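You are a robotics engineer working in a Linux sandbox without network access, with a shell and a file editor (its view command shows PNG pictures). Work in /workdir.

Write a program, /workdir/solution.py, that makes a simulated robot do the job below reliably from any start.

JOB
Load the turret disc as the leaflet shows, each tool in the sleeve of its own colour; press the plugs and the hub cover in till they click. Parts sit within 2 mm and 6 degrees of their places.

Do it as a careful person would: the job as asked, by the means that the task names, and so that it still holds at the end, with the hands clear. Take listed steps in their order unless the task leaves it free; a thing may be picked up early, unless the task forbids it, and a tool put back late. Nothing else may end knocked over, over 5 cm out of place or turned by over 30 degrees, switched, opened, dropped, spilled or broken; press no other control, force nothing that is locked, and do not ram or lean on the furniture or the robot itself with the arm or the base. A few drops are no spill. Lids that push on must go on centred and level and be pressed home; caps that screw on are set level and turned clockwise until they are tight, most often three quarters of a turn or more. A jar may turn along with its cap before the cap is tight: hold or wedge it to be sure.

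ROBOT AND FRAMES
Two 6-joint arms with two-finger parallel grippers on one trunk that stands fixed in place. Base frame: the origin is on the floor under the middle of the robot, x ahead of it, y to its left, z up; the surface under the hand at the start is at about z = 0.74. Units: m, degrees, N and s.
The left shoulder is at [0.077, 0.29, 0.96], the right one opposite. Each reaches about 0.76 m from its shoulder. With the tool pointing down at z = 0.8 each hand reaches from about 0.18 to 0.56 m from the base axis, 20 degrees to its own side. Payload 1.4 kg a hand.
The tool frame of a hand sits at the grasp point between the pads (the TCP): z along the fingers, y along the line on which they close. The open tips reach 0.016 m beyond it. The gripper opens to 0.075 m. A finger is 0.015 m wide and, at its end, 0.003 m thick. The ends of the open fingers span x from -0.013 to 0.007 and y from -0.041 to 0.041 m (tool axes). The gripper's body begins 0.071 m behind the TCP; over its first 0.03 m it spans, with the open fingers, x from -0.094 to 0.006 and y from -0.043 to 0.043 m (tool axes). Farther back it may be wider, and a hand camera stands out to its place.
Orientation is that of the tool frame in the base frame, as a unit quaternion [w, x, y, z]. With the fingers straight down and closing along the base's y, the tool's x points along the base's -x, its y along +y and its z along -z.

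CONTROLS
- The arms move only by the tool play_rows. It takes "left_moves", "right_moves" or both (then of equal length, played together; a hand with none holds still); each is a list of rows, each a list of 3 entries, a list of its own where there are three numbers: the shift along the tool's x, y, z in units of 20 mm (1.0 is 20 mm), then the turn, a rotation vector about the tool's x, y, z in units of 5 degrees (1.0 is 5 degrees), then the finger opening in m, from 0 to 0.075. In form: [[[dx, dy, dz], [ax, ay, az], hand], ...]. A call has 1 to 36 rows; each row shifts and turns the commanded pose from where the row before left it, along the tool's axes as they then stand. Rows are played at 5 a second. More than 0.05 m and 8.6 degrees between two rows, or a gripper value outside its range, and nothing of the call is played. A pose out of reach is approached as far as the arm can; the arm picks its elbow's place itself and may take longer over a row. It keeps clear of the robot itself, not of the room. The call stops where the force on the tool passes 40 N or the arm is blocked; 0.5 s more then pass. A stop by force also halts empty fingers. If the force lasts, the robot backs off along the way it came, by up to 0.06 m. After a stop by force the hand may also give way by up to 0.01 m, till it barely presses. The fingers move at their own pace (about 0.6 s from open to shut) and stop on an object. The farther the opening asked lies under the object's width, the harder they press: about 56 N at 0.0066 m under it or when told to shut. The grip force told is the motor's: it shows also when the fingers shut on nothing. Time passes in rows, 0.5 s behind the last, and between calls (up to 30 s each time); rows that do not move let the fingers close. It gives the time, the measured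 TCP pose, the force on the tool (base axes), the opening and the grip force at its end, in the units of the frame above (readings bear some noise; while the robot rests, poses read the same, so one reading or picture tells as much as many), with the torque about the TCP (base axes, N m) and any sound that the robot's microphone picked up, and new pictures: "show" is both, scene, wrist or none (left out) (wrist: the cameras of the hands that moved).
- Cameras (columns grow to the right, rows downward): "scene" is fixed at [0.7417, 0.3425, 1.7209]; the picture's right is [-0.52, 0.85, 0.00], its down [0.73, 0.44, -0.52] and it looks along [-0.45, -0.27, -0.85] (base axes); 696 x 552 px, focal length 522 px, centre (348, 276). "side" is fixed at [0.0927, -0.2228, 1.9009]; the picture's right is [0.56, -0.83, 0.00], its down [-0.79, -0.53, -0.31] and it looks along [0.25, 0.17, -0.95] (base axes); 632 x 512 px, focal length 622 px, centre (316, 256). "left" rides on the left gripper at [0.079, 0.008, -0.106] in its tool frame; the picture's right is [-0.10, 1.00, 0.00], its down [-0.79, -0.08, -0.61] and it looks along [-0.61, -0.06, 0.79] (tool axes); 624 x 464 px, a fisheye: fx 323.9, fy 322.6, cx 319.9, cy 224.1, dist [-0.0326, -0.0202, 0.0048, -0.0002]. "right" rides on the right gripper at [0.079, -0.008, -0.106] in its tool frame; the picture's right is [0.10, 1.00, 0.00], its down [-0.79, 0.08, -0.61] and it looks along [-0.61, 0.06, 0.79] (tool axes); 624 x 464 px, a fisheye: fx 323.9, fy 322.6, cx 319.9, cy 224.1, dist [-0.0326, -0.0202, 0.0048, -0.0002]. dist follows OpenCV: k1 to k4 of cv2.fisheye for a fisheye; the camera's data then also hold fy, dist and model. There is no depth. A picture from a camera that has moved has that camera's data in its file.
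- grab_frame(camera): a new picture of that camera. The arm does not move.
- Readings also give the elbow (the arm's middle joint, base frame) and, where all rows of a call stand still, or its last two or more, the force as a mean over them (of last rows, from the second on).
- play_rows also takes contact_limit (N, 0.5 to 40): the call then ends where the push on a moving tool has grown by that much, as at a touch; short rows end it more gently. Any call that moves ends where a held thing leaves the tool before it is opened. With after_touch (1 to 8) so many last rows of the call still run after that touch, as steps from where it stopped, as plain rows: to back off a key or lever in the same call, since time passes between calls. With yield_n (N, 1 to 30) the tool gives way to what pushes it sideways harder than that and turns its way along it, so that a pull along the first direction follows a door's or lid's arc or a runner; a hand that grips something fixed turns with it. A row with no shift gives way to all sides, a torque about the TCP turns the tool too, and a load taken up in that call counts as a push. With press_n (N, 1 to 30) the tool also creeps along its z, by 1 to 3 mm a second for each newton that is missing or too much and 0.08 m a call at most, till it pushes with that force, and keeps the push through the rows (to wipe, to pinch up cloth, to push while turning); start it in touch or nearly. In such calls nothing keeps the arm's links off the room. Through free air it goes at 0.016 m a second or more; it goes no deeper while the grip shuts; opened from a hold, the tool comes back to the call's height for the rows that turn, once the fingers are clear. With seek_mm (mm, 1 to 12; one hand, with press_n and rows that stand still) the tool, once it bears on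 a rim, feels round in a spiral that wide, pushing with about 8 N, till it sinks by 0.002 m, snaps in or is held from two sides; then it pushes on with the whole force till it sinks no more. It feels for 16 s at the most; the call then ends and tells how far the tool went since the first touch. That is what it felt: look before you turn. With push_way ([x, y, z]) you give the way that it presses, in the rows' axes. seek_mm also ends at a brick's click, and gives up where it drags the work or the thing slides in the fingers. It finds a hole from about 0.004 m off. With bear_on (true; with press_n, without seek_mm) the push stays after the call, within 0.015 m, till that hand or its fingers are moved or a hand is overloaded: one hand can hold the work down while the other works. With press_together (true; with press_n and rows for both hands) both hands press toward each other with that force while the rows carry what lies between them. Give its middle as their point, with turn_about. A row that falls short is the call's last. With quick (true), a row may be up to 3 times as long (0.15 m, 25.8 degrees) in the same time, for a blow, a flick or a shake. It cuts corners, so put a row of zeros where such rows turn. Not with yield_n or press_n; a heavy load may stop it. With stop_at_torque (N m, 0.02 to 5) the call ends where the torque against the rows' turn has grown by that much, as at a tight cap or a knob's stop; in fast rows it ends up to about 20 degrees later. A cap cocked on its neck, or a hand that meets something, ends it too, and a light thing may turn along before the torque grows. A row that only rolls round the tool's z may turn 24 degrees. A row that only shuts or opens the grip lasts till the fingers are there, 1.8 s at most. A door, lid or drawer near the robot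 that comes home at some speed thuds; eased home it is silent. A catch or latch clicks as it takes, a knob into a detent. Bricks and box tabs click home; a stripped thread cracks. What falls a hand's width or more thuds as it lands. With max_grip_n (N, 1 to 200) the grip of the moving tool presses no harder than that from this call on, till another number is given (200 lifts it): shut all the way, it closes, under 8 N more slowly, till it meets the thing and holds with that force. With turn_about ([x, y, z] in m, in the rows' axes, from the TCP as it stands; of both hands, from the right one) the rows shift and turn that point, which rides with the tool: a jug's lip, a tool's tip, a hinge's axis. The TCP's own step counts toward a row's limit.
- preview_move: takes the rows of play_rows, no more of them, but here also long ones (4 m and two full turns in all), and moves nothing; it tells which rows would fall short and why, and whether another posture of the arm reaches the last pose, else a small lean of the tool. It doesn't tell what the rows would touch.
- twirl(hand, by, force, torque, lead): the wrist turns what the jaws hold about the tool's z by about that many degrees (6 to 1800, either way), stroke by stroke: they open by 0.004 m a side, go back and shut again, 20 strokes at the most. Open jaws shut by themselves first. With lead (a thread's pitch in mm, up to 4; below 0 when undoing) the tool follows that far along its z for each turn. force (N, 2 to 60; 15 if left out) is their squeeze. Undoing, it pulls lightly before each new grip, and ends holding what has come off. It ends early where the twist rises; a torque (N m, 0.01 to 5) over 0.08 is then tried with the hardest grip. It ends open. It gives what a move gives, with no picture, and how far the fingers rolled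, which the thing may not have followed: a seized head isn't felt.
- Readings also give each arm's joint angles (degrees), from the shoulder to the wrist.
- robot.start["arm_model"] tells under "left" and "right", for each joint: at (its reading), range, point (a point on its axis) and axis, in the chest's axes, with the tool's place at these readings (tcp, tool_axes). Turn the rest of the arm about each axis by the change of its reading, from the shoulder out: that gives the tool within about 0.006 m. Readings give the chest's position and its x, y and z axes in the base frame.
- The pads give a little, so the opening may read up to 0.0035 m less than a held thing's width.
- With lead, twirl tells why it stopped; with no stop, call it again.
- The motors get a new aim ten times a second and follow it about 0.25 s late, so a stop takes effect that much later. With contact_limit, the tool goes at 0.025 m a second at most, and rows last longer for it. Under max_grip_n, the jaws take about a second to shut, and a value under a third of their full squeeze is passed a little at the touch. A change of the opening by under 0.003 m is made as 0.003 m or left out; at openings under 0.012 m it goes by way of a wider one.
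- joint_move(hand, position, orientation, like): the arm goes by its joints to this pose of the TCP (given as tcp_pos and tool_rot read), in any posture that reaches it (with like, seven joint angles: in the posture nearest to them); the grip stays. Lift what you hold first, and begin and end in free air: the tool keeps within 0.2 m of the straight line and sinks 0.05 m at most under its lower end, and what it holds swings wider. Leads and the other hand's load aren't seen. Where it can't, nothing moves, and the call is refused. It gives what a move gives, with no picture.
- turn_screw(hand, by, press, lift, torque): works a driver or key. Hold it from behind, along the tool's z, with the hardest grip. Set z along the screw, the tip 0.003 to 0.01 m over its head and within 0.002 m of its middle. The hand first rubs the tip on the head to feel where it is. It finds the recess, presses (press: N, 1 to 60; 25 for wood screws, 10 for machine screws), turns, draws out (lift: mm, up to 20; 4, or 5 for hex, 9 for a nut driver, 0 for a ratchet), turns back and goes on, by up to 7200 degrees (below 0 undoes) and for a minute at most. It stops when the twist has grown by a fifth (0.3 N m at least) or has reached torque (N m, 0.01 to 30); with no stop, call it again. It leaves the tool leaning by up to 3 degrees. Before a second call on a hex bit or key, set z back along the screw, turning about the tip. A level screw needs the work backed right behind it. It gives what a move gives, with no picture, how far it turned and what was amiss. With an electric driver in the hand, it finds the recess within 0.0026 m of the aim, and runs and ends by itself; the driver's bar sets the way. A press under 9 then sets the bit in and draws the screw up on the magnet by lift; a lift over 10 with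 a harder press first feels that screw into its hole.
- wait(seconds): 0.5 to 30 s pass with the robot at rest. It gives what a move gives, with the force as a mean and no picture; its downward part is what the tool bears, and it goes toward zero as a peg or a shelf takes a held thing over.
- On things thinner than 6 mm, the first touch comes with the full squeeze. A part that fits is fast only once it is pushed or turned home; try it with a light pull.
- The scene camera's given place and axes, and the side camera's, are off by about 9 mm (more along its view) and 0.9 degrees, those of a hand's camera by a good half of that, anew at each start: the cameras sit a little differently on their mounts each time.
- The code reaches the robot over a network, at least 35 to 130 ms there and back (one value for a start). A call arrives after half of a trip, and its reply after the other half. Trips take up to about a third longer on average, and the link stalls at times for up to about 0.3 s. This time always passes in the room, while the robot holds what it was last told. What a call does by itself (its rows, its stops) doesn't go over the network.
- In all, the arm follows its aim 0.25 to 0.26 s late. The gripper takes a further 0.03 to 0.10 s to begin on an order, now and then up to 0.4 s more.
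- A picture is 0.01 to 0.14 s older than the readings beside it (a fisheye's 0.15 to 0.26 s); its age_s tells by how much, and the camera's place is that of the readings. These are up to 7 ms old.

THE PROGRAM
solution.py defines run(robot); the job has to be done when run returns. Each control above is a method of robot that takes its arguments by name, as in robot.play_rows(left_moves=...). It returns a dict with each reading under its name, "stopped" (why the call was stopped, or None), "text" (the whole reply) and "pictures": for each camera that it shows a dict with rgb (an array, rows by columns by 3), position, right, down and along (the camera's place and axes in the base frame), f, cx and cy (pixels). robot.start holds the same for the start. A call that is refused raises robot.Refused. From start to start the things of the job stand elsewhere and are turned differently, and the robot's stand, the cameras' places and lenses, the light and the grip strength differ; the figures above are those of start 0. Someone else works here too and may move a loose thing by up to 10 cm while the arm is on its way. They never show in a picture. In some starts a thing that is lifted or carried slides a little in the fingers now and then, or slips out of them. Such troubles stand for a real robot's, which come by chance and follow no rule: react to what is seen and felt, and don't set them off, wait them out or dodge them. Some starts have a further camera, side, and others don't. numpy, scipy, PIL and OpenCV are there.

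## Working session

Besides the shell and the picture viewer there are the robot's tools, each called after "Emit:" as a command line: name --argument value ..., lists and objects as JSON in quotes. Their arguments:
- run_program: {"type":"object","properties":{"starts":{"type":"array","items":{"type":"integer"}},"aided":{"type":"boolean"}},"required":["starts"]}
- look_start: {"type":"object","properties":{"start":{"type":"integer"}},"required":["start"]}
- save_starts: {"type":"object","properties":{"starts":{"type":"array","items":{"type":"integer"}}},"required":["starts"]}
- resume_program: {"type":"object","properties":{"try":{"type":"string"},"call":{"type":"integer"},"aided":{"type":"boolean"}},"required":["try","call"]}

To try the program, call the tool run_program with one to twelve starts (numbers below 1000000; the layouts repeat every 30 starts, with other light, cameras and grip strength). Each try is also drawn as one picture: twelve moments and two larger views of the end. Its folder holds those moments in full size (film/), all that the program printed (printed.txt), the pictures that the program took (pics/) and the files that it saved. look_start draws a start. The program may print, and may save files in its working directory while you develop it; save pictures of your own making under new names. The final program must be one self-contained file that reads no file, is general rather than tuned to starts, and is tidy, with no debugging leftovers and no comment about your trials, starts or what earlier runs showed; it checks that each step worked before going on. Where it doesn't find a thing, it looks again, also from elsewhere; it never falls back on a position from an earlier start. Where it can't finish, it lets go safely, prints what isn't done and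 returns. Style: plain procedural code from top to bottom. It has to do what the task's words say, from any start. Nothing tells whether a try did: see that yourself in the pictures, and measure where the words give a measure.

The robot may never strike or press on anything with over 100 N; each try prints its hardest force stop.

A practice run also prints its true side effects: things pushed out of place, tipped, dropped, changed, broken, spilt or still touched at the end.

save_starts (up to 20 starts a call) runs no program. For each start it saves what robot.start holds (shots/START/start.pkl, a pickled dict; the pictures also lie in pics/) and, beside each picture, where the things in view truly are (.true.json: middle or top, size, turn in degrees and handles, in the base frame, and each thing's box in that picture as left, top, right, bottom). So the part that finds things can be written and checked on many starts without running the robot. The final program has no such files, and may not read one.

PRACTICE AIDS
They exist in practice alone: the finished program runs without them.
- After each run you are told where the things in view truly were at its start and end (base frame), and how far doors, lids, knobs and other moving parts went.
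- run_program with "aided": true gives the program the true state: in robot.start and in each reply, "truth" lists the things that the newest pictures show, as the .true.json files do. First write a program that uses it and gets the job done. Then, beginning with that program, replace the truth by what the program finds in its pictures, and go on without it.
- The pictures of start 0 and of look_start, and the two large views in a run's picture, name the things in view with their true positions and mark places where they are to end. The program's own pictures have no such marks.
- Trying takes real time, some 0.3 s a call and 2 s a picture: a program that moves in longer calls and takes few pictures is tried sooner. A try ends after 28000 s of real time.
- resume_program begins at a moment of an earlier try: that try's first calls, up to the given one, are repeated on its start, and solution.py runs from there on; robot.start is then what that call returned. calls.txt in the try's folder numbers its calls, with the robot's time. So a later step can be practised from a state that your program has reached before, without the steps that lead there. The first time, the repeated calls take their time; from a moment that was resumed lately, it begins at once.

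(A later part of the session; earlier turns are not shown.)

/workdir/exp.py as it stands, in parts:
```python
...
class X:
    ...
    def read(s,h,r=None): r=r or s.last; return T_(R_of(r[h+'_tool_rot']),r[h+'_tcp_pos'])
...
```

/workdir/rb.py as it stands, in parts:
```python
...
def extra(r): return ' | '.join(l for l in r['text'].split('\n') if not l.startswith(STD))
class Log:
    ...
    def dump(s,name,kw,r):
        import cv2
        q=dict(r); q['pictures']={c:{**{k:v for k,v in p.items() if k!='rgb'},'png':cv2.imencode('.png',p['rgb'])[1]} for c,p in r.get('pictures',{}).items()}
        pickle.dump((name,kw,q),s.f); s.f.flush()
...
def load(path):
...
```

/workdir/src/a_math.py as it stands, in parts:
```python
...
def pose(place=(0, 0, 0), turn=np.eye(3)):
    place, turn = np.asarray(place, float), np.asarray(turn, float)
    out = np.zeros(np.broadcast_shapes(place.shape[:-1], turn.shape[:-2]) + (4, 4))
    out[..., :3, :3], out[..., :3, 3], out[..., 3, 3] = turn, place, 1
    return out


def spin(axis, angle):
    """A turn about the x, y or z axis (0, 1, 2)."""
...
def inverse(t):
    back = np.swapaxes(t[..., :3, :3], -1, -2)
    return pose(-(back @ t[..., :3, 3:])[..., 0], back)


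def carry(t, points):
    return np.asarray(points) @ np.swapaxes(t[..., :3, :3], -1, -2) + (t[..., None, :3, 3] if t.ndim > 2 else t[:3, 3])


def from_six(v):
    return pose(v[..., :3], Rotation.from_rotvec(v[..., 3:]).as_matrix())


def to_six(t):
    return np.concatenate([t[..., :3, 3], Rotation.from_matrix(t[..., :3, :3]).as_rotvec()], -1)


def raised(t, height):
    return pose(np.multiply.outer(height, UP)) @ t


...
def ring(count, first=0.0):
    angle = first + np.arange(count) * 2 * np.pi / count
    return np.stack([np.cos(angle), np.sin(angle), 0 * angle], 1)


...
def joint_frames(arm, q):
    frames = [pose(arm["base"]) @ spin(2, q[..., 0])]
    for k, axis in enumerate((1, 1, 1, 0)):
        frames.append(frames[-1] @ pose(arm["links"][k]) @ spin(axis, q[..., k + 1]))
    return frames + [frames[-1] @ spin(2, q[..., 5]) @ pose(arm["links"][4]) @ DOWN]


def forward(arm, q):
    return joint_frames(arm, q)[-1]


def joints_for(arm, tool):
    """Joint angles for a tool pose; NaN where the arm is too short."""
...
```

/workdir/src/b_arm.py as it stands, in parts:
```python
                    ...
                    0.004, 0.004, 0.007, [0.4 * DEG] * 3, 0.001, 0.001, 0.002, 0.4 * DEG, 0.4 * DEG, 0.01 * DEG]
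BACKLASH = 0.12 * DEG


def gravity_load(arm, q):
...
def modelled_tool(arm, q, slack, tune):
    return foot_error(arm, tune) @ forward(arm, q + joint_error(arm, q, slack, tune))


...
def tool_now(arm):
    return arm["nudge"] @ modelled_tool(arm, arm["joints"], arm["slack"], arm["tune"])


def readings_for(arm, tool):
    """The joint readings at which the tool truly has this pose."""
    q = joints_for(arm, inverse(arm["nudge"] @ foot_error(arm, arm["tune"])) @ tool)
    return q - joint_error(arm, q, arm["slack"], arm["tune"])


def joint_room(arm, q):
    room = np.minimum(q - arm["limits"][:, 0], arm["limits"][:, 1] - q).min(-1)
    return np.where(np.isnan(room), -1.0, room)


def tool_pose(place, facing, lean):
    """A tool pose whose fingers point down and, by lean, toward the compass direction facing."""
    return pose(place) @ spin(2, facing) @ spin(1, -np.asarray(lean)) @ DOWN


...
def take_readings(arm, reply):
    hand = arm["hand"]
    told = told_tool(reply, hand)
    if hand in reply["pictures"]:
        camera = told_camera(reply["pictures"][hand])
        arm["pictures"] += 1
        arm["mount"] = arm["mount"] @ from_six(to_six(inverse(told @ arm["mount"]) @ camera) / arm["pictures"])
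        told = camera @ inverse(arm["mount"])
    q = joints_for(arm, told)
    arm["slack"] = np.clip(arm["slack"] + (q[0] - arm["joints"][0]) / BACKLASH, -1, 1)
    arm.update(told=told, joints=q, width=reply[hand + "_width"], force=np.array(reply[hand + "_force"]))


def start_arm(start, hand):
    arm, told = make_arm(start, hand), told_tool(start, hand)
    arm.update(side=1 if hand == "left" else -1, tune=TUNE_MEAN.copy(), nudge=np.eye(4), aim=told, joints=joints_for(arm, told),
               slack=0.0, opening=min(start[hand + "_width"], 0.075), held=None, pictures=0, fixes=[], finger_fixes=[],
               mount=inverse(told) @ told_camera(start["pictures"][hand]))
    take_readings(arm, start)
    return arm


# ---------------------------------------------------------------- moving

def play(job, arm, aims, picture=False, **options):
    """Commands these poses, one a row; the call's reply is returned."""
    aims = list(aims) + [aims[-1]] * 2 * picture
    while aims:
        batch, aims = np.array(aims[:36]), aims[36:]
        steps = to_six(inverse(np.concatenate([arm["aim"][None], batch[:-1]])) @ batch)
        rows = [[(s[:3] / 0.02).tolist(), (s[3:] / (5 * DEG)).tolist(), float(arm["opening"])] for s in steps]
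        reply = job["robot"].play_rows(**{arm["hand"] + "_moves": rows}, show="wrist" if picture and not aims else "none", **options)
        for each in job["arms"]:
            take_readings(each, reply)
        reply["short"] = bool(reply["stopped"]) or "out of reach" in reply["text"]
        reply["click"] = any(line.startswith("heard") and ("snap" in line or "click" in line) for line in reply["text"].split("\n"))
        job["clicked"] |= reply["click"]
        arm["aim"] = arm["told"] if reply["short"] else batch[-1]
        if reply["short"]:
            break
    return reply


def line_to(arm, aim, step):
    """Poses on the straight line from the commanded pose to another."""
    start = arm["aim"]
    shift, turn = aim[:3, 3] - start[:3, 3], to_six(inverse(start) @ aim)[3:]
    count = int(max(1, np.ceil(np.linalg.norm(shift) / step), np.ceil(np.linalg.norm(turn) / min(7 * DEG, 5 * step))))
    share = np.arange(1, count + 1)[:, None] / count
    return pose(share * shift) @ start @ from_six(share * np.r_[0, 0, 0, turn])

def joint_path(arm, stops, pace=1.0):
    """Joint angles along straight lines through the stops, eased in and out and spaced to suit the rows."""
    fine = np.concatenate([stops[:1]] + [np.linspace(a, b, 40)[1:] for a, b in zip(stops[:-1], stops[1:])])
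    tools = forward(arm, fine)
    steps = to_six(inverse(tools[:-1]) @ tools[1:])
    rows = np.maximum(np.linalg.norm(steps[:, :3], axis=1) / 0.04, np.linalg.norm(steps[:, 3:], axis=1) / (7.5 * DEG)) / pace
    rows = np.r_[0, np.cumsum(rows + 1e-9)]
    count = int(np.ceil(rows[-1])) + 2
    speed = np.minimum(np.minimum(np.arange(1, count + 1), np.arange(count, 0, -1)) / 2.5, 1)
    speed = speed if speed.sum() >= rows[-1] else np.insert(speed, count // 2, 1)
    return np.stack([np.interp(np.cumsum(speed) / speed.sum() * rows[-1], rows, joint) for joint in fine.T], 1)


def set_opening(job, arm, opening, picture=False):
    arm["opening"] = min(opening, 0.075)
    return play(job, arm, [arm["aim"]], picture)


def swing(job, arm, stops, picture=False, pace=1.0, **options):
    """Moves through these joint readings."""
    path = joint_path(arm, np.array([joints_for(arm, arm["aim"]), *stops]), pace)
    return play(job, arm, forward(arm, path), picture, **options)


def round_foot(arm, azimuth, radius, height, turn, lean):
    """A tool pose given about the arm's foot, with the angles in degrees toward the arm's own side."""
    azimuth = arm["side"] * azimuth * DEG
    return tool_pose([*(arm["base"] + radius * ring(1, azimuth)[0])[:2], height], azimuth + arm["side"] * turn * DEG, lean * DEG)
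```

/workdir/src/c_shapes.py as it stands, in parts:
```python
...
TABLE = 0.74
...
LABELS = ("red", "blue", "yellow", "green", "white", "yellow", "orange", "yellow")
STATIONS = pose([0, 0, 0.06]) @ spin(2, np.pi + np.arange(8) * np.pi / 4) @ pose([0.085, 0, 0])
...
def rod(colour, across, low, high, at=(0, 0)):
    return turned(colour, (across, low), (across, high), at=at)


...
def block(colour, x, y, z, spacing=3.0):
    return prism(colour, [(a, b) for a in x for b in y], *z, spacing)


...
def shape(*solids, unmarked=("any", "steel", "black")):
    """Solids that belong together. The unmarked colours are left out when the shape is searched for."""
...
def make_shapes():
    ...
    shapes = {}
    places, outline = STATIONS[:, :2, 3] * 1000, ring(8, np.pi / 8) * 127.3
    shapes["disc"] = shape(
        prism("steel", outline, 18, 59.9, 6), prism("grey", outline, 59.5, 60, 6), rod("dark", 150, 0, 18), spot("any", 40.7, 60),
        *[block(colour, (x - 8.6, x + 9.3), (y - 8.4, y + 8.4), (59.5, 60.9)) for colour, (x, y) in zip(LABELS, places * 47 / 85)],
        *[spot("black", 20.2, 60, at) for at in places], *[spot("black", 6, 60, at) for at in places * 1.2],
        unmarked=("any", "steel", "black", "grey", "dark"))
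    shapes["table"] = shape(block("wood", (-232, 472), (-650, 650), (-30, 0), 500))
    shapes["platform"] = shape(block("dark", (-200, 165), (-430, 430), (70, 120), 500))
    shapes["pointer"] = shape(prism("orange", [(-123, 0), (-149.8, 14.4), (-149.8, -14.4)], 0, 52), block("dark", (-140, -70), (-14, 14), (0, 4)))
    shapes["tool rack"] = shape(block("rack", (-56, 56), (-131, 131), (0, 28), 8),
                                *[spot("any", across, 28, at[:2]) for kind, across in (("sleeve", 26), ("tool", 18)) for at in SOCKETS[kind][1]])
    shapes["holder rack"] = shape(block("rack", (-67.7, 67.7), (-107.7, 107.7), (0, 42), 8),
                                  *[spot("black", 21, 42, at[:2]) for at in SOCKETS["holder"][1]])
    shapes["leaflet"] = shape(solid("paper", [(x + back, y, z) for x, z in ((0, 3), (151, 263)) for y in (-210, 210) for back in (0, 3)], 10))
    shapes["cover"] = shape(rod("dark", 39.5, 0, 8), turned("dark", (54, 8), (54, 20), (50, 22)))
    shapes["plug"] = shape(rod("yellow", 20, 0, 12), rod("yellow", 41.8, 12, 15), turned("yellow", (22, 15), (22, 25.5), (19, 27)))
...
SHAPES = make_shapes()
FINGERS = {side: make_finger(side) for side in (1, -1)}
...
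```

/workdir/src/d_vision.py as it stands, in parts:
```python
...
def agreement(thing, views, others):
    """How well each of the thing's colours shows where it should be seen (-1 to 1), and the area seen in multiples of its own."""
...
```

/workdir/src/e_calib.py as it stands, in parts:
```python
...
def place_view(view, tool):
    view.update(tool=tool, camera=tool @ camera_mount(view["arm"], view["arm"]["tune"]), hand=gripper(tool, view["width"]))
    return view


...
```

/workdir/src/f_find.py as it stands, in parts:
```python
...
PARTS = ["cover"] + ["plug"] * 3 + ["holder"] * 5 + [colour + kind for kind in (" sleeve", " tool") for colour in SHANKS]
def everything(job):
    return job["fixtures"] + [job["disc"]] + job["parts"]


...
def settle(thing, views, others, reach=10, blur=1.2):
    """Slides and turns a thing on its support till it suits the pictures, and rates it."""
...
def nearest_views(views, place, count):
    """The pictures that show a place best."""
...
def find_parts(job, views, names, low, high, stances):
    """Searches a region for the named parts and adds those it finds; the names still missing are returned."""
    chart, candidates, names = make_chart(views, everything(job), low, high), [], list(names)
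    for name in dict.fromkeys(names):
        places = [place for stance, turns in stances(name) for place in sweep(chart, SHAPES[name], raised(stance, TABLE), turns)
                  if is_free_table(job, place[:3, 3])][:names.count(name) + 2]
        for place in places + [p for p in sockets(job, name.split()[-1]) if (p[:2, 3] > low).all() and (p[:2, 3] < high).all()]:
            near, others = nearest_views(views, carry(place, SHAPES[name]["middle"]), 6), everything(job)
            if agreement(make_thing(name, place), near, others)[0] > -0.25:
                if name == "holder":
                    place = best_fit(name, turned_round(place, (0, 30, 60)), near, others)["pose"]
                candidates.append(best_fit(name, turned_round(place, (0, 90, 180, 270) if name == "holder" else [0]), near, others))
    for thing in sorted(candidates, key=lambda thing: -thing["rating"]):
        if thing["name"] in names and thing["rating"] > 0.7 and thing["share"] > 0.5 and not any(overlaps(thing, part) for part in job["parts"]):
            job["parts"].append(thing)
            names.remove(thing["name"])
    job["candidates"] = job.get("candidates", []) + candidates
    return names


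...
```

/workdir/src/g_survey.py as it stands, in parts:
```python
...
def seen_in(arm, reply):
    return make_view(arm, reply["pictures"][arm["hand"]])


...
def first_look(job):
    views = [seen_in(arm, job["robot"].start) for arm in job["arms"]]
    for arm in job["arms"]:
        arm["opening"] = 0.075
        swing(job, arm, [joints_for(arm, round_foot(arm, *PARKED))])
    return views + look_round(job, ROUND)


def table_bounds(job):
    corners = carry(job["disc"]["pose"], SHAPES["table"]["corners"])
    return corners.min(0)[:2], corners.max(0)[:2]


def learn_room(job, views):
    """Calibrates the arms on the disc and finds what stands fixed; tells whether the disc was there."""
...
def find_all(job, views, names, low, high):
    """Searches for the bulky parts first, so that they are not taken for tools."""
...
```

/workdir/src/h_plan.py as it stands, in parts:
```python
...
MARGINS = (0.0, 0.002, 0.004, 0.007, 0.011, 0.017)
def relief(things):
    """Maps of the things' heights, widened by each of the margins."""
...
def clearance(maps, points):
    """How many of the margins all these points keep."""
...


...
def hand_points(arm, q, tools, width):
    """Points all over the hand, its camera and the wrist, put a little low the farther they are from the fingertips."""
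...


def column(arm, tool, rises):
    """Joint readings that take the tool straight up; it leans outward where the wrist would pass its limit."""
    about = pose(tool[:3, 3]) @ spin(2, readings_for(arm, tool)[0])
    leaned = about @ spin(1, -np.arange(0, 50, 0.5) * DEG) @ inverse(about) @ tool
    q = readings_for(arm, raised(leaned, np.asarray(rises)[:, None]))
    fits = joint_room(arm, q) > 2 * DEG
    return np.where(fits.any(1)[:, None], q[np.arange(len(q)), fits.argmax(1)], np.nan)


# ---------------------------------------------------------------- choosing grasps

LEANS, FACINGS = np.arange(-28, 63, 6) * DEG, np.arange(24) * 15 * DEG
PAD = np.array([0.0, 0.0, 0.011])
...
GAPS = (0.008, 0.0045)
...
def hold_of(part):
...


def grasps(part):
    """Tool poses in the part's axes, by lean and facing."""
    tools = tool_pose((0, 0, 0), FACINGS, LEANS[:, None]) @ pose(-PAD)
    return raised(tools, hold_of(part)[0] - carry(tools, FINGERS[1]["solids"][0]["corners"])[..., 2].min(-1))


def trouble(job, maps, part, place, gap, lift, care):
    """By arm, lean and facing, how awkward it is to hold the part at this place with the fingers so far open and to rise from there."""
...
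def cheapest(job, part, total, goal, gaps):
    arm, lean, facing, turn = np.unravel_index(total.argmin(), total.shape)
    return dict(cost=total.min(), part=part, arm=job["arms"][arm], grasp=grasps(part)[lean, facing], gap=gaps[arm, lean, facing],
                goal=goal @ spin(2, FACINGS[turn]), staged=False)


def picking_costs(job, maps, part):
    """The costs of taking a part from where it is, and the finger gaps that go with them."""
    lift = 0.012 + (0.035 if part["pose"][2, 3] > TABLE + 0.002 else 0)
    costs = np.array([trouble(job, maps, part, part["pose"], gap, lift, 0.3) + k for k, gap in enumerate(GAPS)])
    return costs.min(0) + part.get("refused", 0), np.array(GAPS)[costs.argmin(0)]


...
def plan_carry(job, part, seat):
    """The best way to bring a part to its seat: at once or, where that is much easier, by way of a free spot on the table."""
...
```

```bash
cd /workdir; cat runs/023_start0/out.txt
```

```text
free [ 0.12  0.13  0.4  -0.34  0.02  0.14] [ 0.14 -0.9  -0.94 -0.28  0.07 -0.07] [1.2, 1.2, 2.1] [ 1.6 -0.1  6.4] None 
touch [-0.02  0.43  0.86 -1.13  0.15  0.17] [ 0.22 -1.38 -0.49  0.28  0.15  0.  ] [-1.3, -0.2, 4.1] [1.6 0.7 1.1] None 
F5 [-0.01  1.49  0.51  0.12 -0.13 -0.08] [ 0.23 -1.95 -1.3  -0.1   0.13 -0.04] [0.2, 0.8, 5.1] [1.3 0.5 1. ] None 
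F10 [-0.09  2.77  1.3  -0.03 -0.03  0.16] [-0.38 -3.62 -1.65  0.46 -0.09  0.05] [-1.1, -1.8, 10.4] [1.2 0.3 0.8] None 
F20 [-0.1   5.34  2.73 -0.21 -0.22  0.14] [ 0.16 -7.79 -4.89 -0.17  0.12 -0.01] [0.7, 0.8, 20.6] [ 0.7 -0.3 -0.4] None 
F30 [-0.14  7.35  4.33 -1.04 -0.08  0.22] [  0.1  -10.29  -5.86   0.28   0.    -0.05] [-0.7, 0.0, 28.0] [-1.8 -2.7 -4.2] None 
free [-0.11  0.55  0.33 -0.81  0.21 -0.08] [ 0.06 -0.69 -0.67 -0.23 -0.01 -0.03] [0.3, 0.5, 1.9] [ 0.8 -0.5  7.7] None 
touch [ 0.04  1.11  0.37 -1.13  0.04  0.05] [ 0.23 -2.53 -1.61 -0.48  0.15  0.  ] [-1.3, -0.1, 7.4] [1.2 0.3 2. ] None 
F5 [-0.27  1.41  0.95  2.88  0.04  0.1 ] [ 0.1  -1.04 -0.52 -0.09  0.11 -0.06] [-1.0, -0.2, 3.3] [ 0.3 -0.6  1.6] None 
F10 [-0.1   2.62  2.09  5.6  -0.36  0.14] [-0.06 -3.69 -3.43 -1.38  0.06 -0.02] [1.8, 0.9, 9.3] [-0.2 -0.9  0.9] None 
F20 [ 0.09  5.15  3.73 11.22 -1.09 -0.06] [-0.03 -7.16 -5.55 -2.05  0.17 -0.02] [0.0, 0.0, 19.4] [-4.  -3.8 -2.5] None 
F30 [-0.08  7.01  5.58 16.18 -1.2  -0.06] [ 0.13 -9.48 -7.6  -2.87  0.21  0.04] [0.9, 0.9, 25.4] [-6.6 -6.8 -7.9] None 
free [-0.18  0.39  0.22 -0.43  0.14  0.13] [ 0.18 -0.48 -0.42 -0.09  0.11 -0.06] [0.1, 0.7, 1.3] [ 0.8 -0.3  7.1] None 
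touch [ 0.06  0.9   0.48 -1.13  0.    0.13] [ 0.27 -2.04 -0.5   0.44  0.18 -0.06] [-3.1, -0.9, 6.6] [0.8 0.1 2.1] None 
F5 [-0.19  1.4   0.81  1.11 -0.55  0.09] [-0.01 -1.97 -1.51 -0.38  0.13  0.02] [0.5, 0.3, 5.0] [ 0.5 -0.4  2. ] None 
F10 [-0.14  2.53  1.85  2.   -1.33  0.12] [ 0.12 -3.14 -1.98 -0.23  0.25 -0.01] [-0.6, 0.0, 8.7] [ 0.5 -1.   1.3] None 
F20 [-0.09  5.07  3.51  3.94 -2.72  0.  ] [ 0.13 -6.81 -4.51 -0.66  0.48  0.02] [-0.4, 0.1, 18.6] [-0.7 -3.1 -0.1] None 
F30 [-0.2   7.23  4.52  6.   -3.8   0.28] [ 0.52 -9.22 -6.02 -0.94  0.76  0.04] [-1.1, 0.9, 25.1] [-5.1 -6.6 -6.1] None 
free [ 0.09  0.38  0.23 -0.17 -0.37 -0.24] [-0.28 -0.1   0.72  0.81 -0.12  0.09] [-2.4, -2.1, 1.4] [1.6 0.3 7.6] None 
touch [-0.08  0.65  0.5  -0.73 -0.03 -0.07] [-0.03 -0.75  0.28  0.75  0.06  0.11] [-2.2, -1.4, 2.9] [1.1 1.1 1.5] None 
F5 [-0.02  1.3   0.65 -1.68 -0.72 -0.06] [-0.02 -1.71 -0.66  0.37  0.14  0.01] [-0.7, -0.4, 4.6] [2.  0.9 1.2] None 
F10 [ 0.    2.64  1.13 -3.23 -1.56 -0.04] [ 0.05 -4.05 -3.23 -0.76  0.3  -0.12] [4.3, 2.5, 8.6] [2.2 0.8 0.5] None 
F20 [-0.02  5.3   2.2  -6.59 -2.92 -0.06] [ 0.32 -7.57 -4.55  0.15  0.61 -0.15] [2.8, 2.5, 18.5] [ 2.8 -0.4 -0.6] None 
F30 [-0.04  7.92  3.17 -9.98 -4.31  0.15] [  0.1  -10.3   -5.13   1.24   0.71  -0.08] [0.3, 0.6, 26.7] [ 2.3 -1.1 -2.1] None 
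```

```bash
cd /workdir; df -h . | tail -1; du -sh runs; ls runs/020_start0 runs/020_start0/pics | head -20; cat runs/020_start0/calls.txt | head -5; cat shots/0/pics/000_scene.true.json | head -c 900
```

```text
/dev/vda        252G  3.2G   79G   4% /
1.1G	runs
runs/020_start0:
calls.txt
film
film.png
log.pkl
out.txt
pics
printed.txt
solution.py

runs/020_start0/pics:
000_left.json
000_left.png
000_right.json
000_right.png
000_scene.json
000_scene.png
000_side.json
000_side.png
004_left.json
1 3.2 s play_rows
2 6.0 s play_rows
3 7.6 s play_rows
4 10.2 s play_rows
5 12.4 s play_rows
{"time_s": 0.0, "things": [{"name": "tool holder", "centre": [0.206, 0.378, 0.775], "size": [0.044, 0.044, 0.07], "yaw": 22.0, "tilt": 0, "foot_top_z": [0.74, 0.81], "box": [489, 318, 516, 348]}, {"name": "red reducing sleeve", "centre": [0.309, -0.335, 0.758], "size": [0.032, 0.032, 0.036], "yaw": 128.0, "tilt": 0, "foot_top_z": [0.74, 0.776], "box": [182, 217, 198, 236]}, {"name": "spotting drill", "centre": [0.44, -0.458, 0.786], "size": [0.01, 0.01, 0.085], "yaw": -90.0, "tilt": 0, "foot_top_z": [0.744, 0.829], "box": [97, 225, 112, 244]}, {"name": "tool holder", "centre": [0.303, 0.087, 0.775], "size": [0.044, 0.044, 0.07], "yaw": -164.0, "tilt": 0, "foot_top_z": [0.74, 0.81], "box": [338, 287, 363, 318]}, {"name": "blue reducing sleeve", "centre": [0.501, -0.256, 0.758], "size": [0.032, 0.032, 0.036], "yaw": -49.0, "tilt": 0, "foot_top_z": [0.74, 0.776], "box": [150, 295, 169, 315]
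```

```bash
cd /workdir; python - <<'E'
p='src/b_arm.py'; s=open(p).read()
i=s.index('# ---------------------------------------------------------------- moving'); j=s.index('def joint_path')
s=s[:i]+'''# ---------------------------------------------------------------- moving

def rows_along(arm, path, opening):
    tools = forward(arm, np.concatenate([arm["command"][None], path]))
    steps = to_six(inverse(tools[:-1]) @ tools[1:])
    return {arm["hand"] + "_moves": [[(s[:3] / 0.02).tolist(), (s[3:] / (5 * DEG)).tolist(), float(opening)] for s in steps]}


def play(job, arm, path, picture=False):
    """Commands these joint angles, one set a row; the last call's reply is returned."""
    path = np.array(list(path) + [path[-1]] * 2 * picture)
    while len(path):
        batch, path = path[:36], path[36:]
        reply = job["robot"].play_rows(**rows_along(arm, batch, arm["opening"]), show="wrist" if picture and not len(path) else "none")
        for each in job["arms"]:
            take_readings(each, reply)
        job["clicked"] |= any(line.startswith("heard") and ("snap" in line or "click" in line) for line in reply["text"].split("\\n"))
        arm["command"] = batch[-1]
        note_reply(job, arm, reply)  #dev
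        if reply["stopped"] or "out of reach" in reply["text"]:
            arm["command"] = arm["joints"]
            return play(job, arm, [arm["joints"]], True) if picture and arm["hand"] not in reply["pictures"] else reply
    return reply


'''+s[j:]
i=s.index('def set_opening'); j=s.index('def round_foot')
s=s[:i]+'''def set_opening(job, arm, opening, picture=False):
    arm["opening"] = min(opening, 0.075)
    return play(job, arm, [arm["command"]], picture)


def swing(job, arm, stops, picture=False, pace=1.0):
    """Moves through these joint angles, leaving out those that the arm cannot take."""
    stops = [np.clip(q, *(arm["limits"] + [DEG / 2, -DEG / 2]).T) for q in stops if not np.isnan(q).any()]
    return play(job, arm, joint_path(arm, np.array([arm["command"], *stops]), pace), picture)


'''+s[j:]
s=s.replace('nudge=np.eye(4), aim=told, joints=joints_for(arm, told),\n               slack=0.0,','nudge=np.eye(4), joints=joints_for(arm, told), trail=np.zeros(6),\n               command=joints_for(arm, told), parked=True, slack=0.0,')
s=s.replace('arm.update(told=told, joints=q, width=reply[hand + "_width"], force=np.array(reply[hand + "_force"]))','arm.update(joints=q, width=reply[hand + "_width"])')
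s=s.replace('''def tool_pose(place''','''def push_offsets(arm, q, point):
    """How far each joint must be commanded past its angle for each newton of downward push at a point."""
    frames = joint_frames(arm, q)
    axes = [(frames[min(k, 4)][:3, axis], frames[min(k, 4)][:3, 3]) for k, axis in enumerate((2, 1, 1, 1, 0, 2))]
    return np.array([-np.cross(axis, point - pivot)[2] for axis, pivot in axes]) / STIFFNESS


def tool_pose(place''')
s=s.replace('BACKLASH = 0.12 * DEG\n','BACKLASH = 0.12 * DEG\nSTIFFNESS = np.array([80, 80, 80, 10, 10, 10])\n')
open(p,'w').write(s)

p='src/h_plan.py'; s=open(p).read()
i=s.index('def column'); j=s.index('# ---------------------------------------------------------------- choosing grasps')
s=s[:i]+'''def leaning_readings(arm, tools):
    """Joint readings for these poses, each leaned outward as far as is needed to keep the joints in range."""
    x, y, _ = (tools[:, :3, 3] - arm["base"]).T
    about = pose(tools[:, :3, 3]) @ spin(2, np.arctan2(y, x))
    q = readings_for(arm, about[:, None] @ spin(1, -np.arange(0, 50, 0.25) * DEG) @ (inverse(about) @ tools)[:, None])
    fits = joint_room(arm, q) > DEG
    return np.where(fits.any(1)[:, None], q[np.arange(len(q)), fits.argmax(1)], np.nan)


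'''+s[j:]
s=s.replace('goal=goal @ spin(2, FACINGS[turn]), staged=False)','goal=goal @ spin(2, FACINGS[turn]), staged=False, choice=(arm, lean, facing))')
open(p,'w').write(s)
p='src/f_find.py'; s=open(p).read()
s=s.replace('''    job["candidates"] = job.get("candidates", []) + candidates\n''','''    job["candidates"] = candidates  #dev\n''')
open(p,'w').write(s)
p='src/c_shapes.py'; s=open(p).read()
s=s.replace('''shape(block("dark", (-200, 165), (-430, 430), (70, 120), 500))''','''shape(block("dark", (-200, 165), (-430, 430), (60, 120), 500), *[rod("dark", 100, 120, 260, (60, y)) for y in (-300, 300)])''')
open(p,'w').write(s)
E
cat > src/i_move.py <<'E'


# ---------------------------------------------------------------- getting about

RISES = np.arange(0, 0.3, 0.02)
LOWEST_CRUISE = TABLE + 0.1


def others(job, *things):
    return [thing for thing in everything(job) if not any(thing is each for each in things)]


def cruise_room(arm, maps, q):
    """How many margins the hand and its load keep, with height to spare, at these joint readings."""
    tools = modelled_tool(arm, q, 0, arm["tune"])
    points = [hand_points(arm, q, tools, max(arm["width"], arm["opening"]))]
    if arm["held"]:
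        points.append(carry(tools @ arm["grip"], arm["held"]["shape"]["corners"]))
    return clearance(maps, np.concatenate(points, -2) - 0.015 * UP)


def column(arm, maps, tool):
    """Joint readings from a pose straight up as far as the arm goes, and the index from which the hand is clear of all things."""
    q = leaning_readings(arm, raised(tool, RISES))
    q = q[:np.r_[np.isnan(q[:, 0]), True].argmax()] if not np.isnan(q[0, 0]) else arm["joints"][None]
    return q, min(len(q) - 1, np.r_[cruise_room(arm, maps, q) == len(MARGINS), True].argmax())


def drawn_in(arm, q):
    """Joint readings that hold the hand high and near the arm's foot, in the same direction as these."""
    return joints_for(arm, round_foot(arm, arm["side"] * q[0] / DEG, 0.3, 1.04, 0, 10))


def travel(job, arm, tool, picture=False):
    """Takes the hand straight up, then across by the lowest clear way, to a clear height over a pose."""
    for other in job["arms"]:
        if other is not arm:
            park(job, other)
    maps = np.maximum(relief(others(job, arm["held"])), LOWEST_CRUISE)
    up, first = column(arm, maps, tool_now(arm))
    arm.update(nudge=np.eye(4), trail=np.zeros(6), parked=False)
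    down, last = column(arm, maps, tool)
    ways = [(up[:first + k + 1], [], down[last:last + k + 1][::-1]) for k in range(8)]
    ways += [(up[:first + 3], [drawn_in(arm, up[0]), drawn_in(arm, down[0])], down[last:last + 3][::-1])]

    def room(way):
        stops = [way[0][-1], *way[1], way[2][0]]
        return cruise_room(arm, maps, np.concatenate([np.linspace(a, b, 30)[1:-1] for a, b in zip(stops[:-1], stops[1:])])).min()

    rise, across, sink = next((way for way in ways if room(way) == len(MARGINS)), None) or max(ways[::-1], key=room)
    note("travel", arm["hand"], len(rise), len(across), len(sink), room((rise, across, sink)))  #dev
    if len(rise) > 1:
        swing(job, arm, rise[1:], pace=0.6)
    return swing(job, arm, [*across, *sink], picture)


def park(job, arm):
    if not arm["parked"]:
        travel(job, arm, round_foot(arm, *PARKED))
        arm["parked"] = True


def glide(job, arm, tool, picture=False, pace=0.4):
    """Moves the tool straight to a pose, allowing for how the arm trails its command."""
    start = tool_now(arm)
    shift, turn = tool[:3, 3] - start[:3, 3], to_six(inverse(start) @ tool)[3:]
    share = np.linspace(0, 1, 2 + int(np.linalg.norm(shift) / 0.012))[1:, None]
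    tools = pose(share * shift) @ start @ from_six(share * np.r_[0, 0, 0, turn])
    return swing(job, arm, leaning_readings(arm, tools) + arm["trail"], picture, pace)


def miss(arm, tool, point):
    """How far a point that rides with the tool is from where it would be at this pose."""
    return carry(tool_now(arm), point) - carry(tool, point)


def steer(job, arm, tool, point=PAD, within=0.0006):
    """Corrects, in free air, what is left between the tool and a pose near by."""
    for _ in range(3):
        arm["trail"] = arm["command"] - arm["joints"]
        if np.linalg.norm(miss(arm, tool, point) * [1, 1, within / 0.0015]) < within:
            break
        glide(job, arm, tool)


def push(job, arm, places, force, picture=False):
    """Bears straight down on the held part with a force, while aiming it at these poses in turn."""
    offsets = push_offsets(arm, arm["joints"], carry(forward(arm, arm["joints"]), arm["grip"][:3, 3]))
    return swing(job, arm, readings_for(arm, np.array(places) @ inverse(arm["grip"])) + force * offsets, picture, 0.35)


def is_allowed(job, arm, tool, opening):
    """Asks the robot whether it lets the hand come down to a pose."""
    q = leaning_readings(arm, raised(pose([-0.001, 0, 0]) @ tool, np.array([0.04, -0.001])))
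    path = np.concatenate([np.linspace(arm["command"], q[0], 7)[1:], q[1:]])
    return not np.isnan(path).any() and f" {len(path)} (row" not in job["robot"].preview_move(**rows_along(arm, path, opening))["text"]
E
cat > src/j_look.py <<'E'


# ---------------------------------------------------------------- looking closely

def fitted(things, view, scene, spread, reach, frame):
    """How the things would have to move as one body to suit a picture, and how well they then do."""
    copies = [dict(thing) for thing in things]
    result = fit(copies, [view], scene, spread, reach, frame)
    return copies[0]["pose"] @ inverse(things[0]["pose"]), result


def observe(job, arm, reply):
    """Corrects the hand's pose by the known things in a reply's picture, and returns the view."""
    view, held = seen_in(arm, reply), arm["held"]
    at_disc = np.linalg.norm((view["tool"] - job["disc"]["pose"])[:2, 3]) < 0.115
    marks = [job["disc"]] + [part for part in job["parts"] if part is not held and (part["done"] or not at_disc)]
    marks += [thing for thing in job["fixtures"] if thing["kind"] == "rack" and not at_disc]
    if held:
        held["pose"] = view["tool"] @ arm["grip"]
    move, result = fitted(marks, view, others(job, *marks), [0.002] * 3 + [0.4 * DEG] * 3, 9, pose(view["tool"][:3, 3]))
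    note("  observe", mm(carry(inverse(move), view["tool"][:3, 3]) - view["tool"][:3, 3]), deg(to_six(move)[3:]), "%.2f %.0f" % (result["share"], result["amount"]))  #dev
    if result["share"] > 0.3:
        arm["nudge"] = inverse(move) @ arm["nudge"]
    return keep_view(job, place_view(view, tool_now(arm)))  #dev
    return place_view(view, tool_now(arm))


def confirm(job, part, view):
    """Refits a loose part to a picture; tells whether it is there."""
    trial = settle(dict(part), [view], others(job, part), 12, 0.9)
    note("  confirm", mm((trial["pose"] - part["pose"])[:3, 3]), "%.2f %.2f seen %.2f" % (trial["colours"], trial["share"], trial["seen"]))  #dev
    if trial["rating"] > 0.7 and trial["share"] > 0.45:
        part["pose"] = trial["pose"]
        return True
    return False


def squared(grip, nominal):
    """The pads centre a part and square it, but leave it free to slide and to pivot between them."""
    shift = to_six(pose(-PAD) @ grip @ inverse(nominal) @ pose(PAD))
    return pose(PAD) @ from_six(shift * [1, 0, 1, 0, 1, 0]) @ pose(-PAD) @ nominal


def check_grip(job, arm, view):
    """Measures how the part sits in the fingers; tells whether it is still there."""
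    part = arm["held"]
    if arm["width"] < hold_of(part)[1] / 2:
        return False
    frame, trials = view["tool"] @ pose(PAD), []
    for slide, pivot, reach in ((0.0012, 1.5, 6), (0.006, 8, 24)):
        trial = dict(part, pose=view["tool"] @ arm["taken"])
        for width in (reach, 4):
            result = fit([trial], [view], others(job, part), [slide, 0.0004, slide, 0.4 * DEG, pivot * DEG, 0.4 * DEG], width, frame)
        trials.append((result["share"] - 0.1 * len(trials), trial["pose"]))
        if result["share"] > 0.7:
            break
    share, part["pose"] = max(trials, key=lambda trial: trial[0])
    arm["grip"] = inverse(view["tool"]) @ part["pose"]
    d = to_six(pose(-PAD) @ arm["grip"] @ inverse(arm["taken"]) @ pose(PAD)); note("  grip", mm(d[:3]), deg(d[3:]), ["%.2f" % t[0] for t in trials])  #dev
    return True


def search(job, name, place):
    """Looks for a part that is not where it was thought to be: first round that place, then everywhere."""
    for count in (4, len(job["views"])):
        views = []
        for old in sorted(nearest_views(job["views"], place, count) if count == 4 else job["views"], key=lambda view: view["arm"]["hand"]):
            old["arm"]["opening"] = 0.075
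            views.append(observe(job, old["arm"], travel(job, old["arm"], old["tool"], True)))
        low, high = (place[:2] - 0.16, place[:2] + 0.16) if count == 4 else table_bounds(job)
        if not find_all(job, views, [name], low, high):
            return True
    return False


def lose(job, part):
    note("LOST", part["name"])  #dev
    job["parts"] = [each for each in job["parts"] if each is not part]
    search(job, part["name"], part["pose"][:3, 3])
E
cat > src/k_handle.py <<'E'


# ---------------------------------------------------------------- taking and setting down

def refuse(plan):
    """Rules a plan's grasp out for as long as the part stays where it is."""
    plan["part"].setdefault("refused", np.zeros((2, len(LEANS), len(FACINGS))))[plan["choice"]] = np.inf


def opening_for(part, gap):
    return min(0.075, hold_of(part)[1] + 2 * gap)


def over_top(part, grasp):
    """How far the hand must rise from a grasp for the fingertips to pass over the part."""
    tips = carry(part["pose"] @ grasp, FINGERS[1]["solids"][0]["corners"])
    return carry(part["pose"], part["shape"]["corners"])[:, 2].max() - tips[:, 2].min() + 0.008


def pick(job, plan):
    """Takes the planned part and lifts it free; tells whether that worked."""
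    arm, part, grasp = plan["arm"], plan["part"], plan["grasp"]
    arm["opening"] = arm["opening"] if arm["opening"] > opening_for(part, plan["gap"]) else opening_for(part, plan["gap"])
    there = confirm(job, part, observe(job, arm, travel(job, arm, raised(part["pose"] @ grasp, over_top(part, grasp)), True)))
    arm["opening"] = opening_for(part, plan["gap"])
    if not there or not confirm(job, part, observe(job, arm, glide(job, arm, raised(part["pose"] @ grasp, over_top(part, grasp)), True))):
        lose(job, part)
        return False
    tool = part["pose"] @ grasp
    steer(job, arm, raised(tool, over_top(part, grasp)), within=0.0015)
    glide(job, arm, raised(tool, 0.002), pace=0.3)
    note("  down", mm(miss(arm, tool, PAD)))  #dev
    if np.linalg.norm(miss(arm, tool, PAD)) > 0.007:
        refuse(plan)
        return False
    steer(job, arm, tool, within=0.0012)
    set_opening(job, arm, 0)
    note("  shut", mm(miss(arm, tool, PAD)), "width %.1f" % (arm["width"] * 1000))  #dev
    if abs(arm["width"] + 0.001 - hold_of(part)[1]) > 0.005:
        set_opening(job, arm, opening_for(part, plan["gap"]))
        refuse(plan)
        return False
    arm["taken"] = arm["grip"] = squared(inverse(tool_now(arm)) @ part["pose"], inverse(grasp))
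    arm["held"] = part
    part.pop("refused", None)
    glide(job, arm, raised(tool_now(arm), lift_of(part)), pace=0.3)
    return True


def held_pose(arm):
    return tool_now(arm) @ arm["grip"]


def let_go(job, arm, place):
    """Opens the hand with the part at this pose and draws back; returns a view of the part."""
    part, tool = arm["held"], place @ inverse(arm["grip"])
    arm["trail"] = np.zeros(6)
    glide(job, arm, tool)
    set_opening(job, arm, opening_for(part, GAPS[1]))
    arm["held"], part["pose"] = None, place
    return observe(job, arm, glide(job, arm, raised(tool, over_top(part, inverse(arm["grip"])) + 0.01), True, 0.3))


def bring(job, arm, place):
    """Carries the held part to a pose; tells whether it is still in the hand there."""
    if not check_grip(job, arm, observe(job, arm, travel(job, arm, place @ inverse(arm["grip"]), True))):
        return False
    glide(job, arm, raised(place, 0.003) @ inverse(arm["grip"]))
    arm["trail"] = arm["command"] - arm["joints"]
    return check_grip(job, arm, observe(job, arm, glide(job, arm, place @ inverse(arm["grip"]), True)))


def drop_out(job, arm):
    """Forgets a part that has left the hand, and looks for it."""
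    part, arm["held"] = arm["held"], None
    set_opening(job, arm, 0.075)
    lose(job, part)


def set_down(job, arm, place):
    """Stands the held part on a free spot of the table."""
    part = arm["held"]
    if not bring(job, arm, raised(place, 0.005)):
        return drop_out(job, arm)
    steer(job, arm, raised(place, 0.005) @ inverse(arm["grip"]), arm["grip"][:3, 3], 0.0015)
    glide(job, arm, raised(place, -0.004) @ inverse(arm["grip"]), pace=0.15)
    if not confirm(job, part, let_go(job, arm, pose([*held_pose(arm)[:2, 3], TABLE], place[:3, :3]))):
        lose(job, part)


# ---------------------------------------------------------------- putting in

HOVER = 0.004
PROBES = np.r_[np.zeros((2, 3)), 0.001 * ring(4), np.zeros((1, 3)), 0.0018 * ring(5, 0.6)]


def above(arm, goal):
    """Where the held part's foot is from its goal."""
    return (held_pose(arm) - goal)[:3, 3]


def find_bore(job, arm, goal):
    """Dips the held part at its bore till its foot is in; tells whether it is."""
    depth, bias = hold_of(arm["held"])[2], np.zeros(3)
    for probe in PROBES:
        rim = pose(bias + probe + depth * UP) @ goal
        steer(job, arm, raised(rim, HOVER) @ inverse(arm["grip"]), arm["grip"][:3, 3])
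        before = above(arm, rim)  #dev
        glide(job, arm, raised(rim, -0.008) @ inverse(arm["grip"]), pace=0.15)
        note("  dip", mm(before), mm(above(arm, goal) - depth * UP))  #dev
        if above(arm, goal)[2] < depth - 0.0035:
            return True
        touch = held_pose(arm)
        push(job, arm, [pose(touch[:3, 3], goal[:3, :3])], 10)
        note("  push", mm(above(arm, goal) - depth * UP))  #dev
        if above(arm, goal)[2] < depth - 0.0045:
            return True
        view = observe(job, arm, push(job, arm, [pose(touch[:3, 3], goal[:3, :3])], 4, True))
        if not check_grip(job, arm, view):
            return False
        note("  seen", mm(above(arm, goal) - depth * UP))  #dev
        if above(arm, goal)[2] < depth - 0.003:
            return True
        bias = np.clip(bias - 0.5 * (above(arm, goal) - probe) * [1, 1, 0], -0.002, 0.002)
        glide(job, arm, raised(rim, HOVER + 0.003) @ inverse(arm["grip"]))
    return False


def slide_home(job, arm, goal):
    """Lowers a part that is in its bore; where it sticks, it is rocked and twisted under a light push."""
    depth = hold_of(arm["held"])[2]
    glide(job, arm, raised(goal, -0.005) @ inverse(arm["grip"]), pace=0.25)
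    for size in (1, 1.7, 2.5):
        note("  slide", mm(above(arm, goal)))  #dev
        if above(arm, goal)[2] < 0.002:
            break
        middle = pose([0, 0, (depth - above(arm, goal)[2]) / 2])
        turns = np.c_[np.zeros((9, 3)), np.r_[ring(8) * 1.5 + ring(8)[:, 1:2] * 3 * UP, [[0, 0, 0]]] * size * DEG]
        push(job, arm, raised(goal, above(arm, goal)[2] - 0.002) @ middle @ from_six(turns) @ inverse(middle), 3 + 3 * size)
        glide(job, arm, raised(goal, -0.005) @ inverse(arm["grip"]), pace=0.25)


def press_home(job, arm, goal):
    """Presses the held part harder and harder till it clicks."""
    for force in (12, 20, 28, 36):
        if not job["clicked"]:
            push(job, arm, [goal], force)
            note("  press", force, mm(above(arm, goal)), job["clicked"])  #dev


def is_seated(job, part, view, goal):
    """Measures a part that was let go in its bore."""
    for reach, spread in ((16, 0.006), (4, 0.002)):
        result = fit([part], [view], others(job, part), [0.0005, 0.0005, spread, 0.5 * DEG, 0.5 * DEG, 3 * DEG if part["kind"] == "holder" else 1e-4], reach)
    off = to_six(inverse(goal) @ part["pose"])
    note("  seated?", mm(off[:3]), deg(off[3:]), "%.2f" % result["share"], "%.2f" % agreement(part, [view], others(job, part))[0])  #dev
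    return result["share"] > 0.45 and abs(off[2]) < 0.002 and np.linalg.norm(off[:2]) < 0.002 and np.abs(off[3:]).max() < 5 * DEG


def put_in(job, arm, goal):
    """Puts the held part in its seat and lets go of it; tells whether it is home."""
    part = arm["held"]
    job["clicked"] = False
    if not bring(job, arm, raised(goal, hold_of(part)[2] + HOVER)):
        drop_out(job, arm)
        return False
    if not find_bore(job, arm, goal):
        raise RuntimeError("no bore")
    if part["kind"] in ("plug", "cover"):
        press_home(job, arm, goal)
    else:
        slide_home(job, arm, goal)
    view = let_go(job, arm, raised(goal, 0 if job["clicked"] else max(0, above(arm, goal)[2])))
    return is_seated(job, part, view, goal)
E
cat > src/l_job.py <<'E'


# ---------------------------------------------------------------- the job

# The leaflet's steps, with the stations counted from 0; within each step the far stations come first.
STEPS = ([("cover", None)] + [("plug", station) for station in (5, 2, 7)] + [("holder", station) for station in (4, 3, 1, 6, 0)]
         + [(LABELS[station] + " sleeve", station) for station in (4, 3, 1, 6, 0)]
         + [(LABELS[station] + " tool", station) for station in (4, 6, 3, 0, 1)])
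SEAT_HEIGHTS = dict(plug=-0.012, holder=-0.036, sleeve=0.008, tool=0.007)


def seat_of(job, name, station):
    if name == "cover":
        return raised(job["disc"]["pose"], 0.052)
    return raised(job["disc"]["pose"] @ STATIONS[station], SEAT_HEIGHTS[name.split()[-1]])


def choose_plan(job, name, seat):
    """The best plan that the robot allows for any loose part of this name, or None."""
    for _ in range(40):
        plans = [plan_carry(job, part, seat) for part in job["parts"] if part["name"] == name and not part["done"]]
        plan = min(plans, key=lambda plan: plan["cost"], default=None)
        if not plan or np.isinf(plan["cost"]):
            return None
        if all(is_allowed(job, plan["arm"], place @ plan["grasp"], opening_for(plan["part"], plan["gap"])) for place in (plan["part"]["pose"], plan["goal"])):
            return plan
        note("  not allowed", describe(plan))  #dev
        refuse(plan)


def do_step(job, name, station):
    """Brings a part of this name home at a station; tells whether it is."""
    for _ in range(8):
        plan = choose_plan(job, name, seat_of(job, name, station))
        if not plan:
            return False
        note("PLAN", name, station, describe(plan))  #dev
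        if not pick(job, plan):
            continue
        if plan["staged"]:
            set_down(job, plan["arm"], plan["goal"])
        elif put_in(job, plan["arm"], plan["goal"]):
            plan["part"].update(done=True, pose=plan["goal"])
            return True
    return False


def survey(robot):
    job = dict(robot=robot, arms=[start_arm(robot.start, hand) for hand in HANDS], clicked=False, parts=[])
    job["views"] = first_look(job)
    learn_room(job, job["views"])
    missing = find_all(job, job["views"], PARTS, *table_bounds(job))
    note("missing", missing)  #dev
    return job


def run(robot):
    job = survey(robot)
    for name, station in STEPS:
        if not do_step(job, name, station):
            print("Not done:", name, station)
    for arm in job["arms"]:
        park(job, arm)
E
python - <<'E'
p='/workdir/src/h_plan.py'; s=open(p).read()
s=s.replace('''    lift = 0.012 + (0.035 if part["pose"][2, 3] > TABLE + 0.002 else 0)
    costs = np.array([trouble(job, maps, part, part["pose"], gap, lift, 0.3)''','''    costs = np.array([trouble(job, maps, part, part["pose"], gap, lift_of(part), 0.3)''')
s=s.replace('''def grasps(part):''','''def lift_of(part):
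    """How far a part must rise to be free of the table or of a bore."""
    return 0.012 + (hold_of(part)[2] if part["pose"][2, 3] > TABLE + 0.002 else 0)


def grasps(part):''')
open(p,'w').write(s)
E
cat > dev.py <<'E'
"""dev driver: exec'd after lib"""
from lib import *
import lib, os
STATE=dict(job=None,t0=time.time(),views=None,aided=None)
def mm(v): return '('+' '.join('%.1f'%(x*1000) for x in v)+')'
def deg(v): return '['+' '.join('%.1f'%(x/DEG) for x in v)+']'
def note(*a):
    j=STATE['job']; print(('%4d'%j['robot'].n) if j else '   -',*a,flush=True)
def note_reply(job,arm,r):
    STATE['job']=job; STATE['reply']=r; e=extra(r)
    e=' | '.join(x for x in e.split(' | ') if not x.startswith(('pictures','picture','played','force, mean','left','right')) or 'reach' in x or 'short' in x)
    if r['stopped'] or 'heard' in e or 'reach' in r['text'] or 'short' in r['text']: note('    !',r['stopped'],e[:230])
def keep_view(job,view):
    if STATE['views'] is not None: STATE['views'].append(dict(view,n=job['robot'].n,things=[dict(t) for t in everything(job)],live=everything(job),truth=STATE['reply'].get('truth')))
    return view
def describe(p):
    a=p['arm']; T=p['part']['pose']@p['grasp']; q0=readings_for(a,T)/DEG; q1=readings_for(a,p['goal']@p['grasp'])/DEG
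    return '%s c%.1f lean%d j456 %d,%d,%d>%d,%d,%d gap%.0f at %s%s'%(a['hand'],p['cost'],round(LEANS[p['choice'][1]]/DEG),*q0[3:],*q1[3:],p['gap']*1000,mm(p['part']['pose'][:3,3]),' STAGED '+mm(p['goal'][:2,3]) if p['staged'] else '')
for _n in ('mm','deg','note','note_reply','keep_view','describe'): setattr(lib,_n,globals()[_n])
def save_job(job,path):
    j={k:v for k,v in job.items() if k not in('robot','candidates')}; j['n']=job['robot'].n
    keep=[v.pop('rgb',None) for v in job['views']]
    pickle.dump(j,open(path,'wb'))
    for v,k in zip(job['views'],keep): v['rgb']=k
def load_job(path,robot):
    job=pickle.load(open(path,'rb')); job['robot']=robot; robot.n=job.pop('n'); STATE['job']=job
    for t in everything(job): t['shape']=SHAPES[t['name']]
    return job
def drive(robot,resume=None,upto=99):
    """resume=(checkpoint file, step index)"""
    step=lib.do_step; count=[0]
    def do_step(job,name,station):
        k=count[0]; count[0]+=1
        if resume and k<resume[1] or k>=upto: return True
        if not isinstance(robot,Replay): save_job(job,'ck%02d.pkl'%k)
        note('STEP',k,name,station,'sim %.0f real %.0f cpu %.0f'%(STATE.get('reply',{}).get('time',0),time.time()-STATE['t0'],time.process_time()))
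        return step(job,name,station)
    lib.do_step=do_step
    if resume: lib.survey=lambda r: load_job(resume[0],r)
    try: lib.run(robot)
    except EOFError: pass
    except Exception:
        import traceback; traceback.print_exc(file=sys.stdout)
    note('END sim %.0f real %.0f cpu %.0f'%(STATE.get('reply',{}).get('time',0),time.time()-STATE['t0'],time.process_time()))
def live(robot,**kw):
    sys.stdout=open('out.txt','w',buffering=1); drive(Log(robot),**kw)
class Replay:
    """plays back a log; n0 = call count at which the log began"""
    def __init__(s,run,n0=0,stop=10**9):
        s.f=open('/workdir/runs/%s/log.pkl'%run,'rb'); s.start=s.next()[2]; s.n=n0; s.at=n0; s.stop=stop; s.Refused=KeyError
    def next(s,decode=True):
        n,kw,r=pickle.load(s.f)
        for p in r['pictures'].values() if decode else (): p['rgb']=cv2.imdecode(p.pop('png'),cv2.IMREAD_COLOR)
        return n,kw,r
    def __getattr__(s,name):
        def f(**kw):
            if s.n>=s.stop: raise EOFError
            while s.at<s.n: s.next(False); s.at+=1
            n,k,r=s.next(); s.n+=1; s.at+=1
            if n!=name or k.get('show')!=kw.get('show'): print('REPLAY DIVERGED',s.n); raise EOFError
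            return r
        return f
E
cat > solution.py <<'E'
import sys; sys.path.insert(0,'/workdir')
import dev
def run(robot):
    dev.live(robot)
E
export OMP_NUM_THREADS=1; python -c "
from lib import *
import dev
J=pickle.load(open('v/job0.pkl','rb')); print(push_offsets(J['arms'][1],J['arms'][1]['joints'],forward(J['arms'][1],J['arms'][1]['joints'])[:3,3])/DEG)"
```

```text
[ 0.     0.173  0.147 -0.251  0.002 -0.   ]
```

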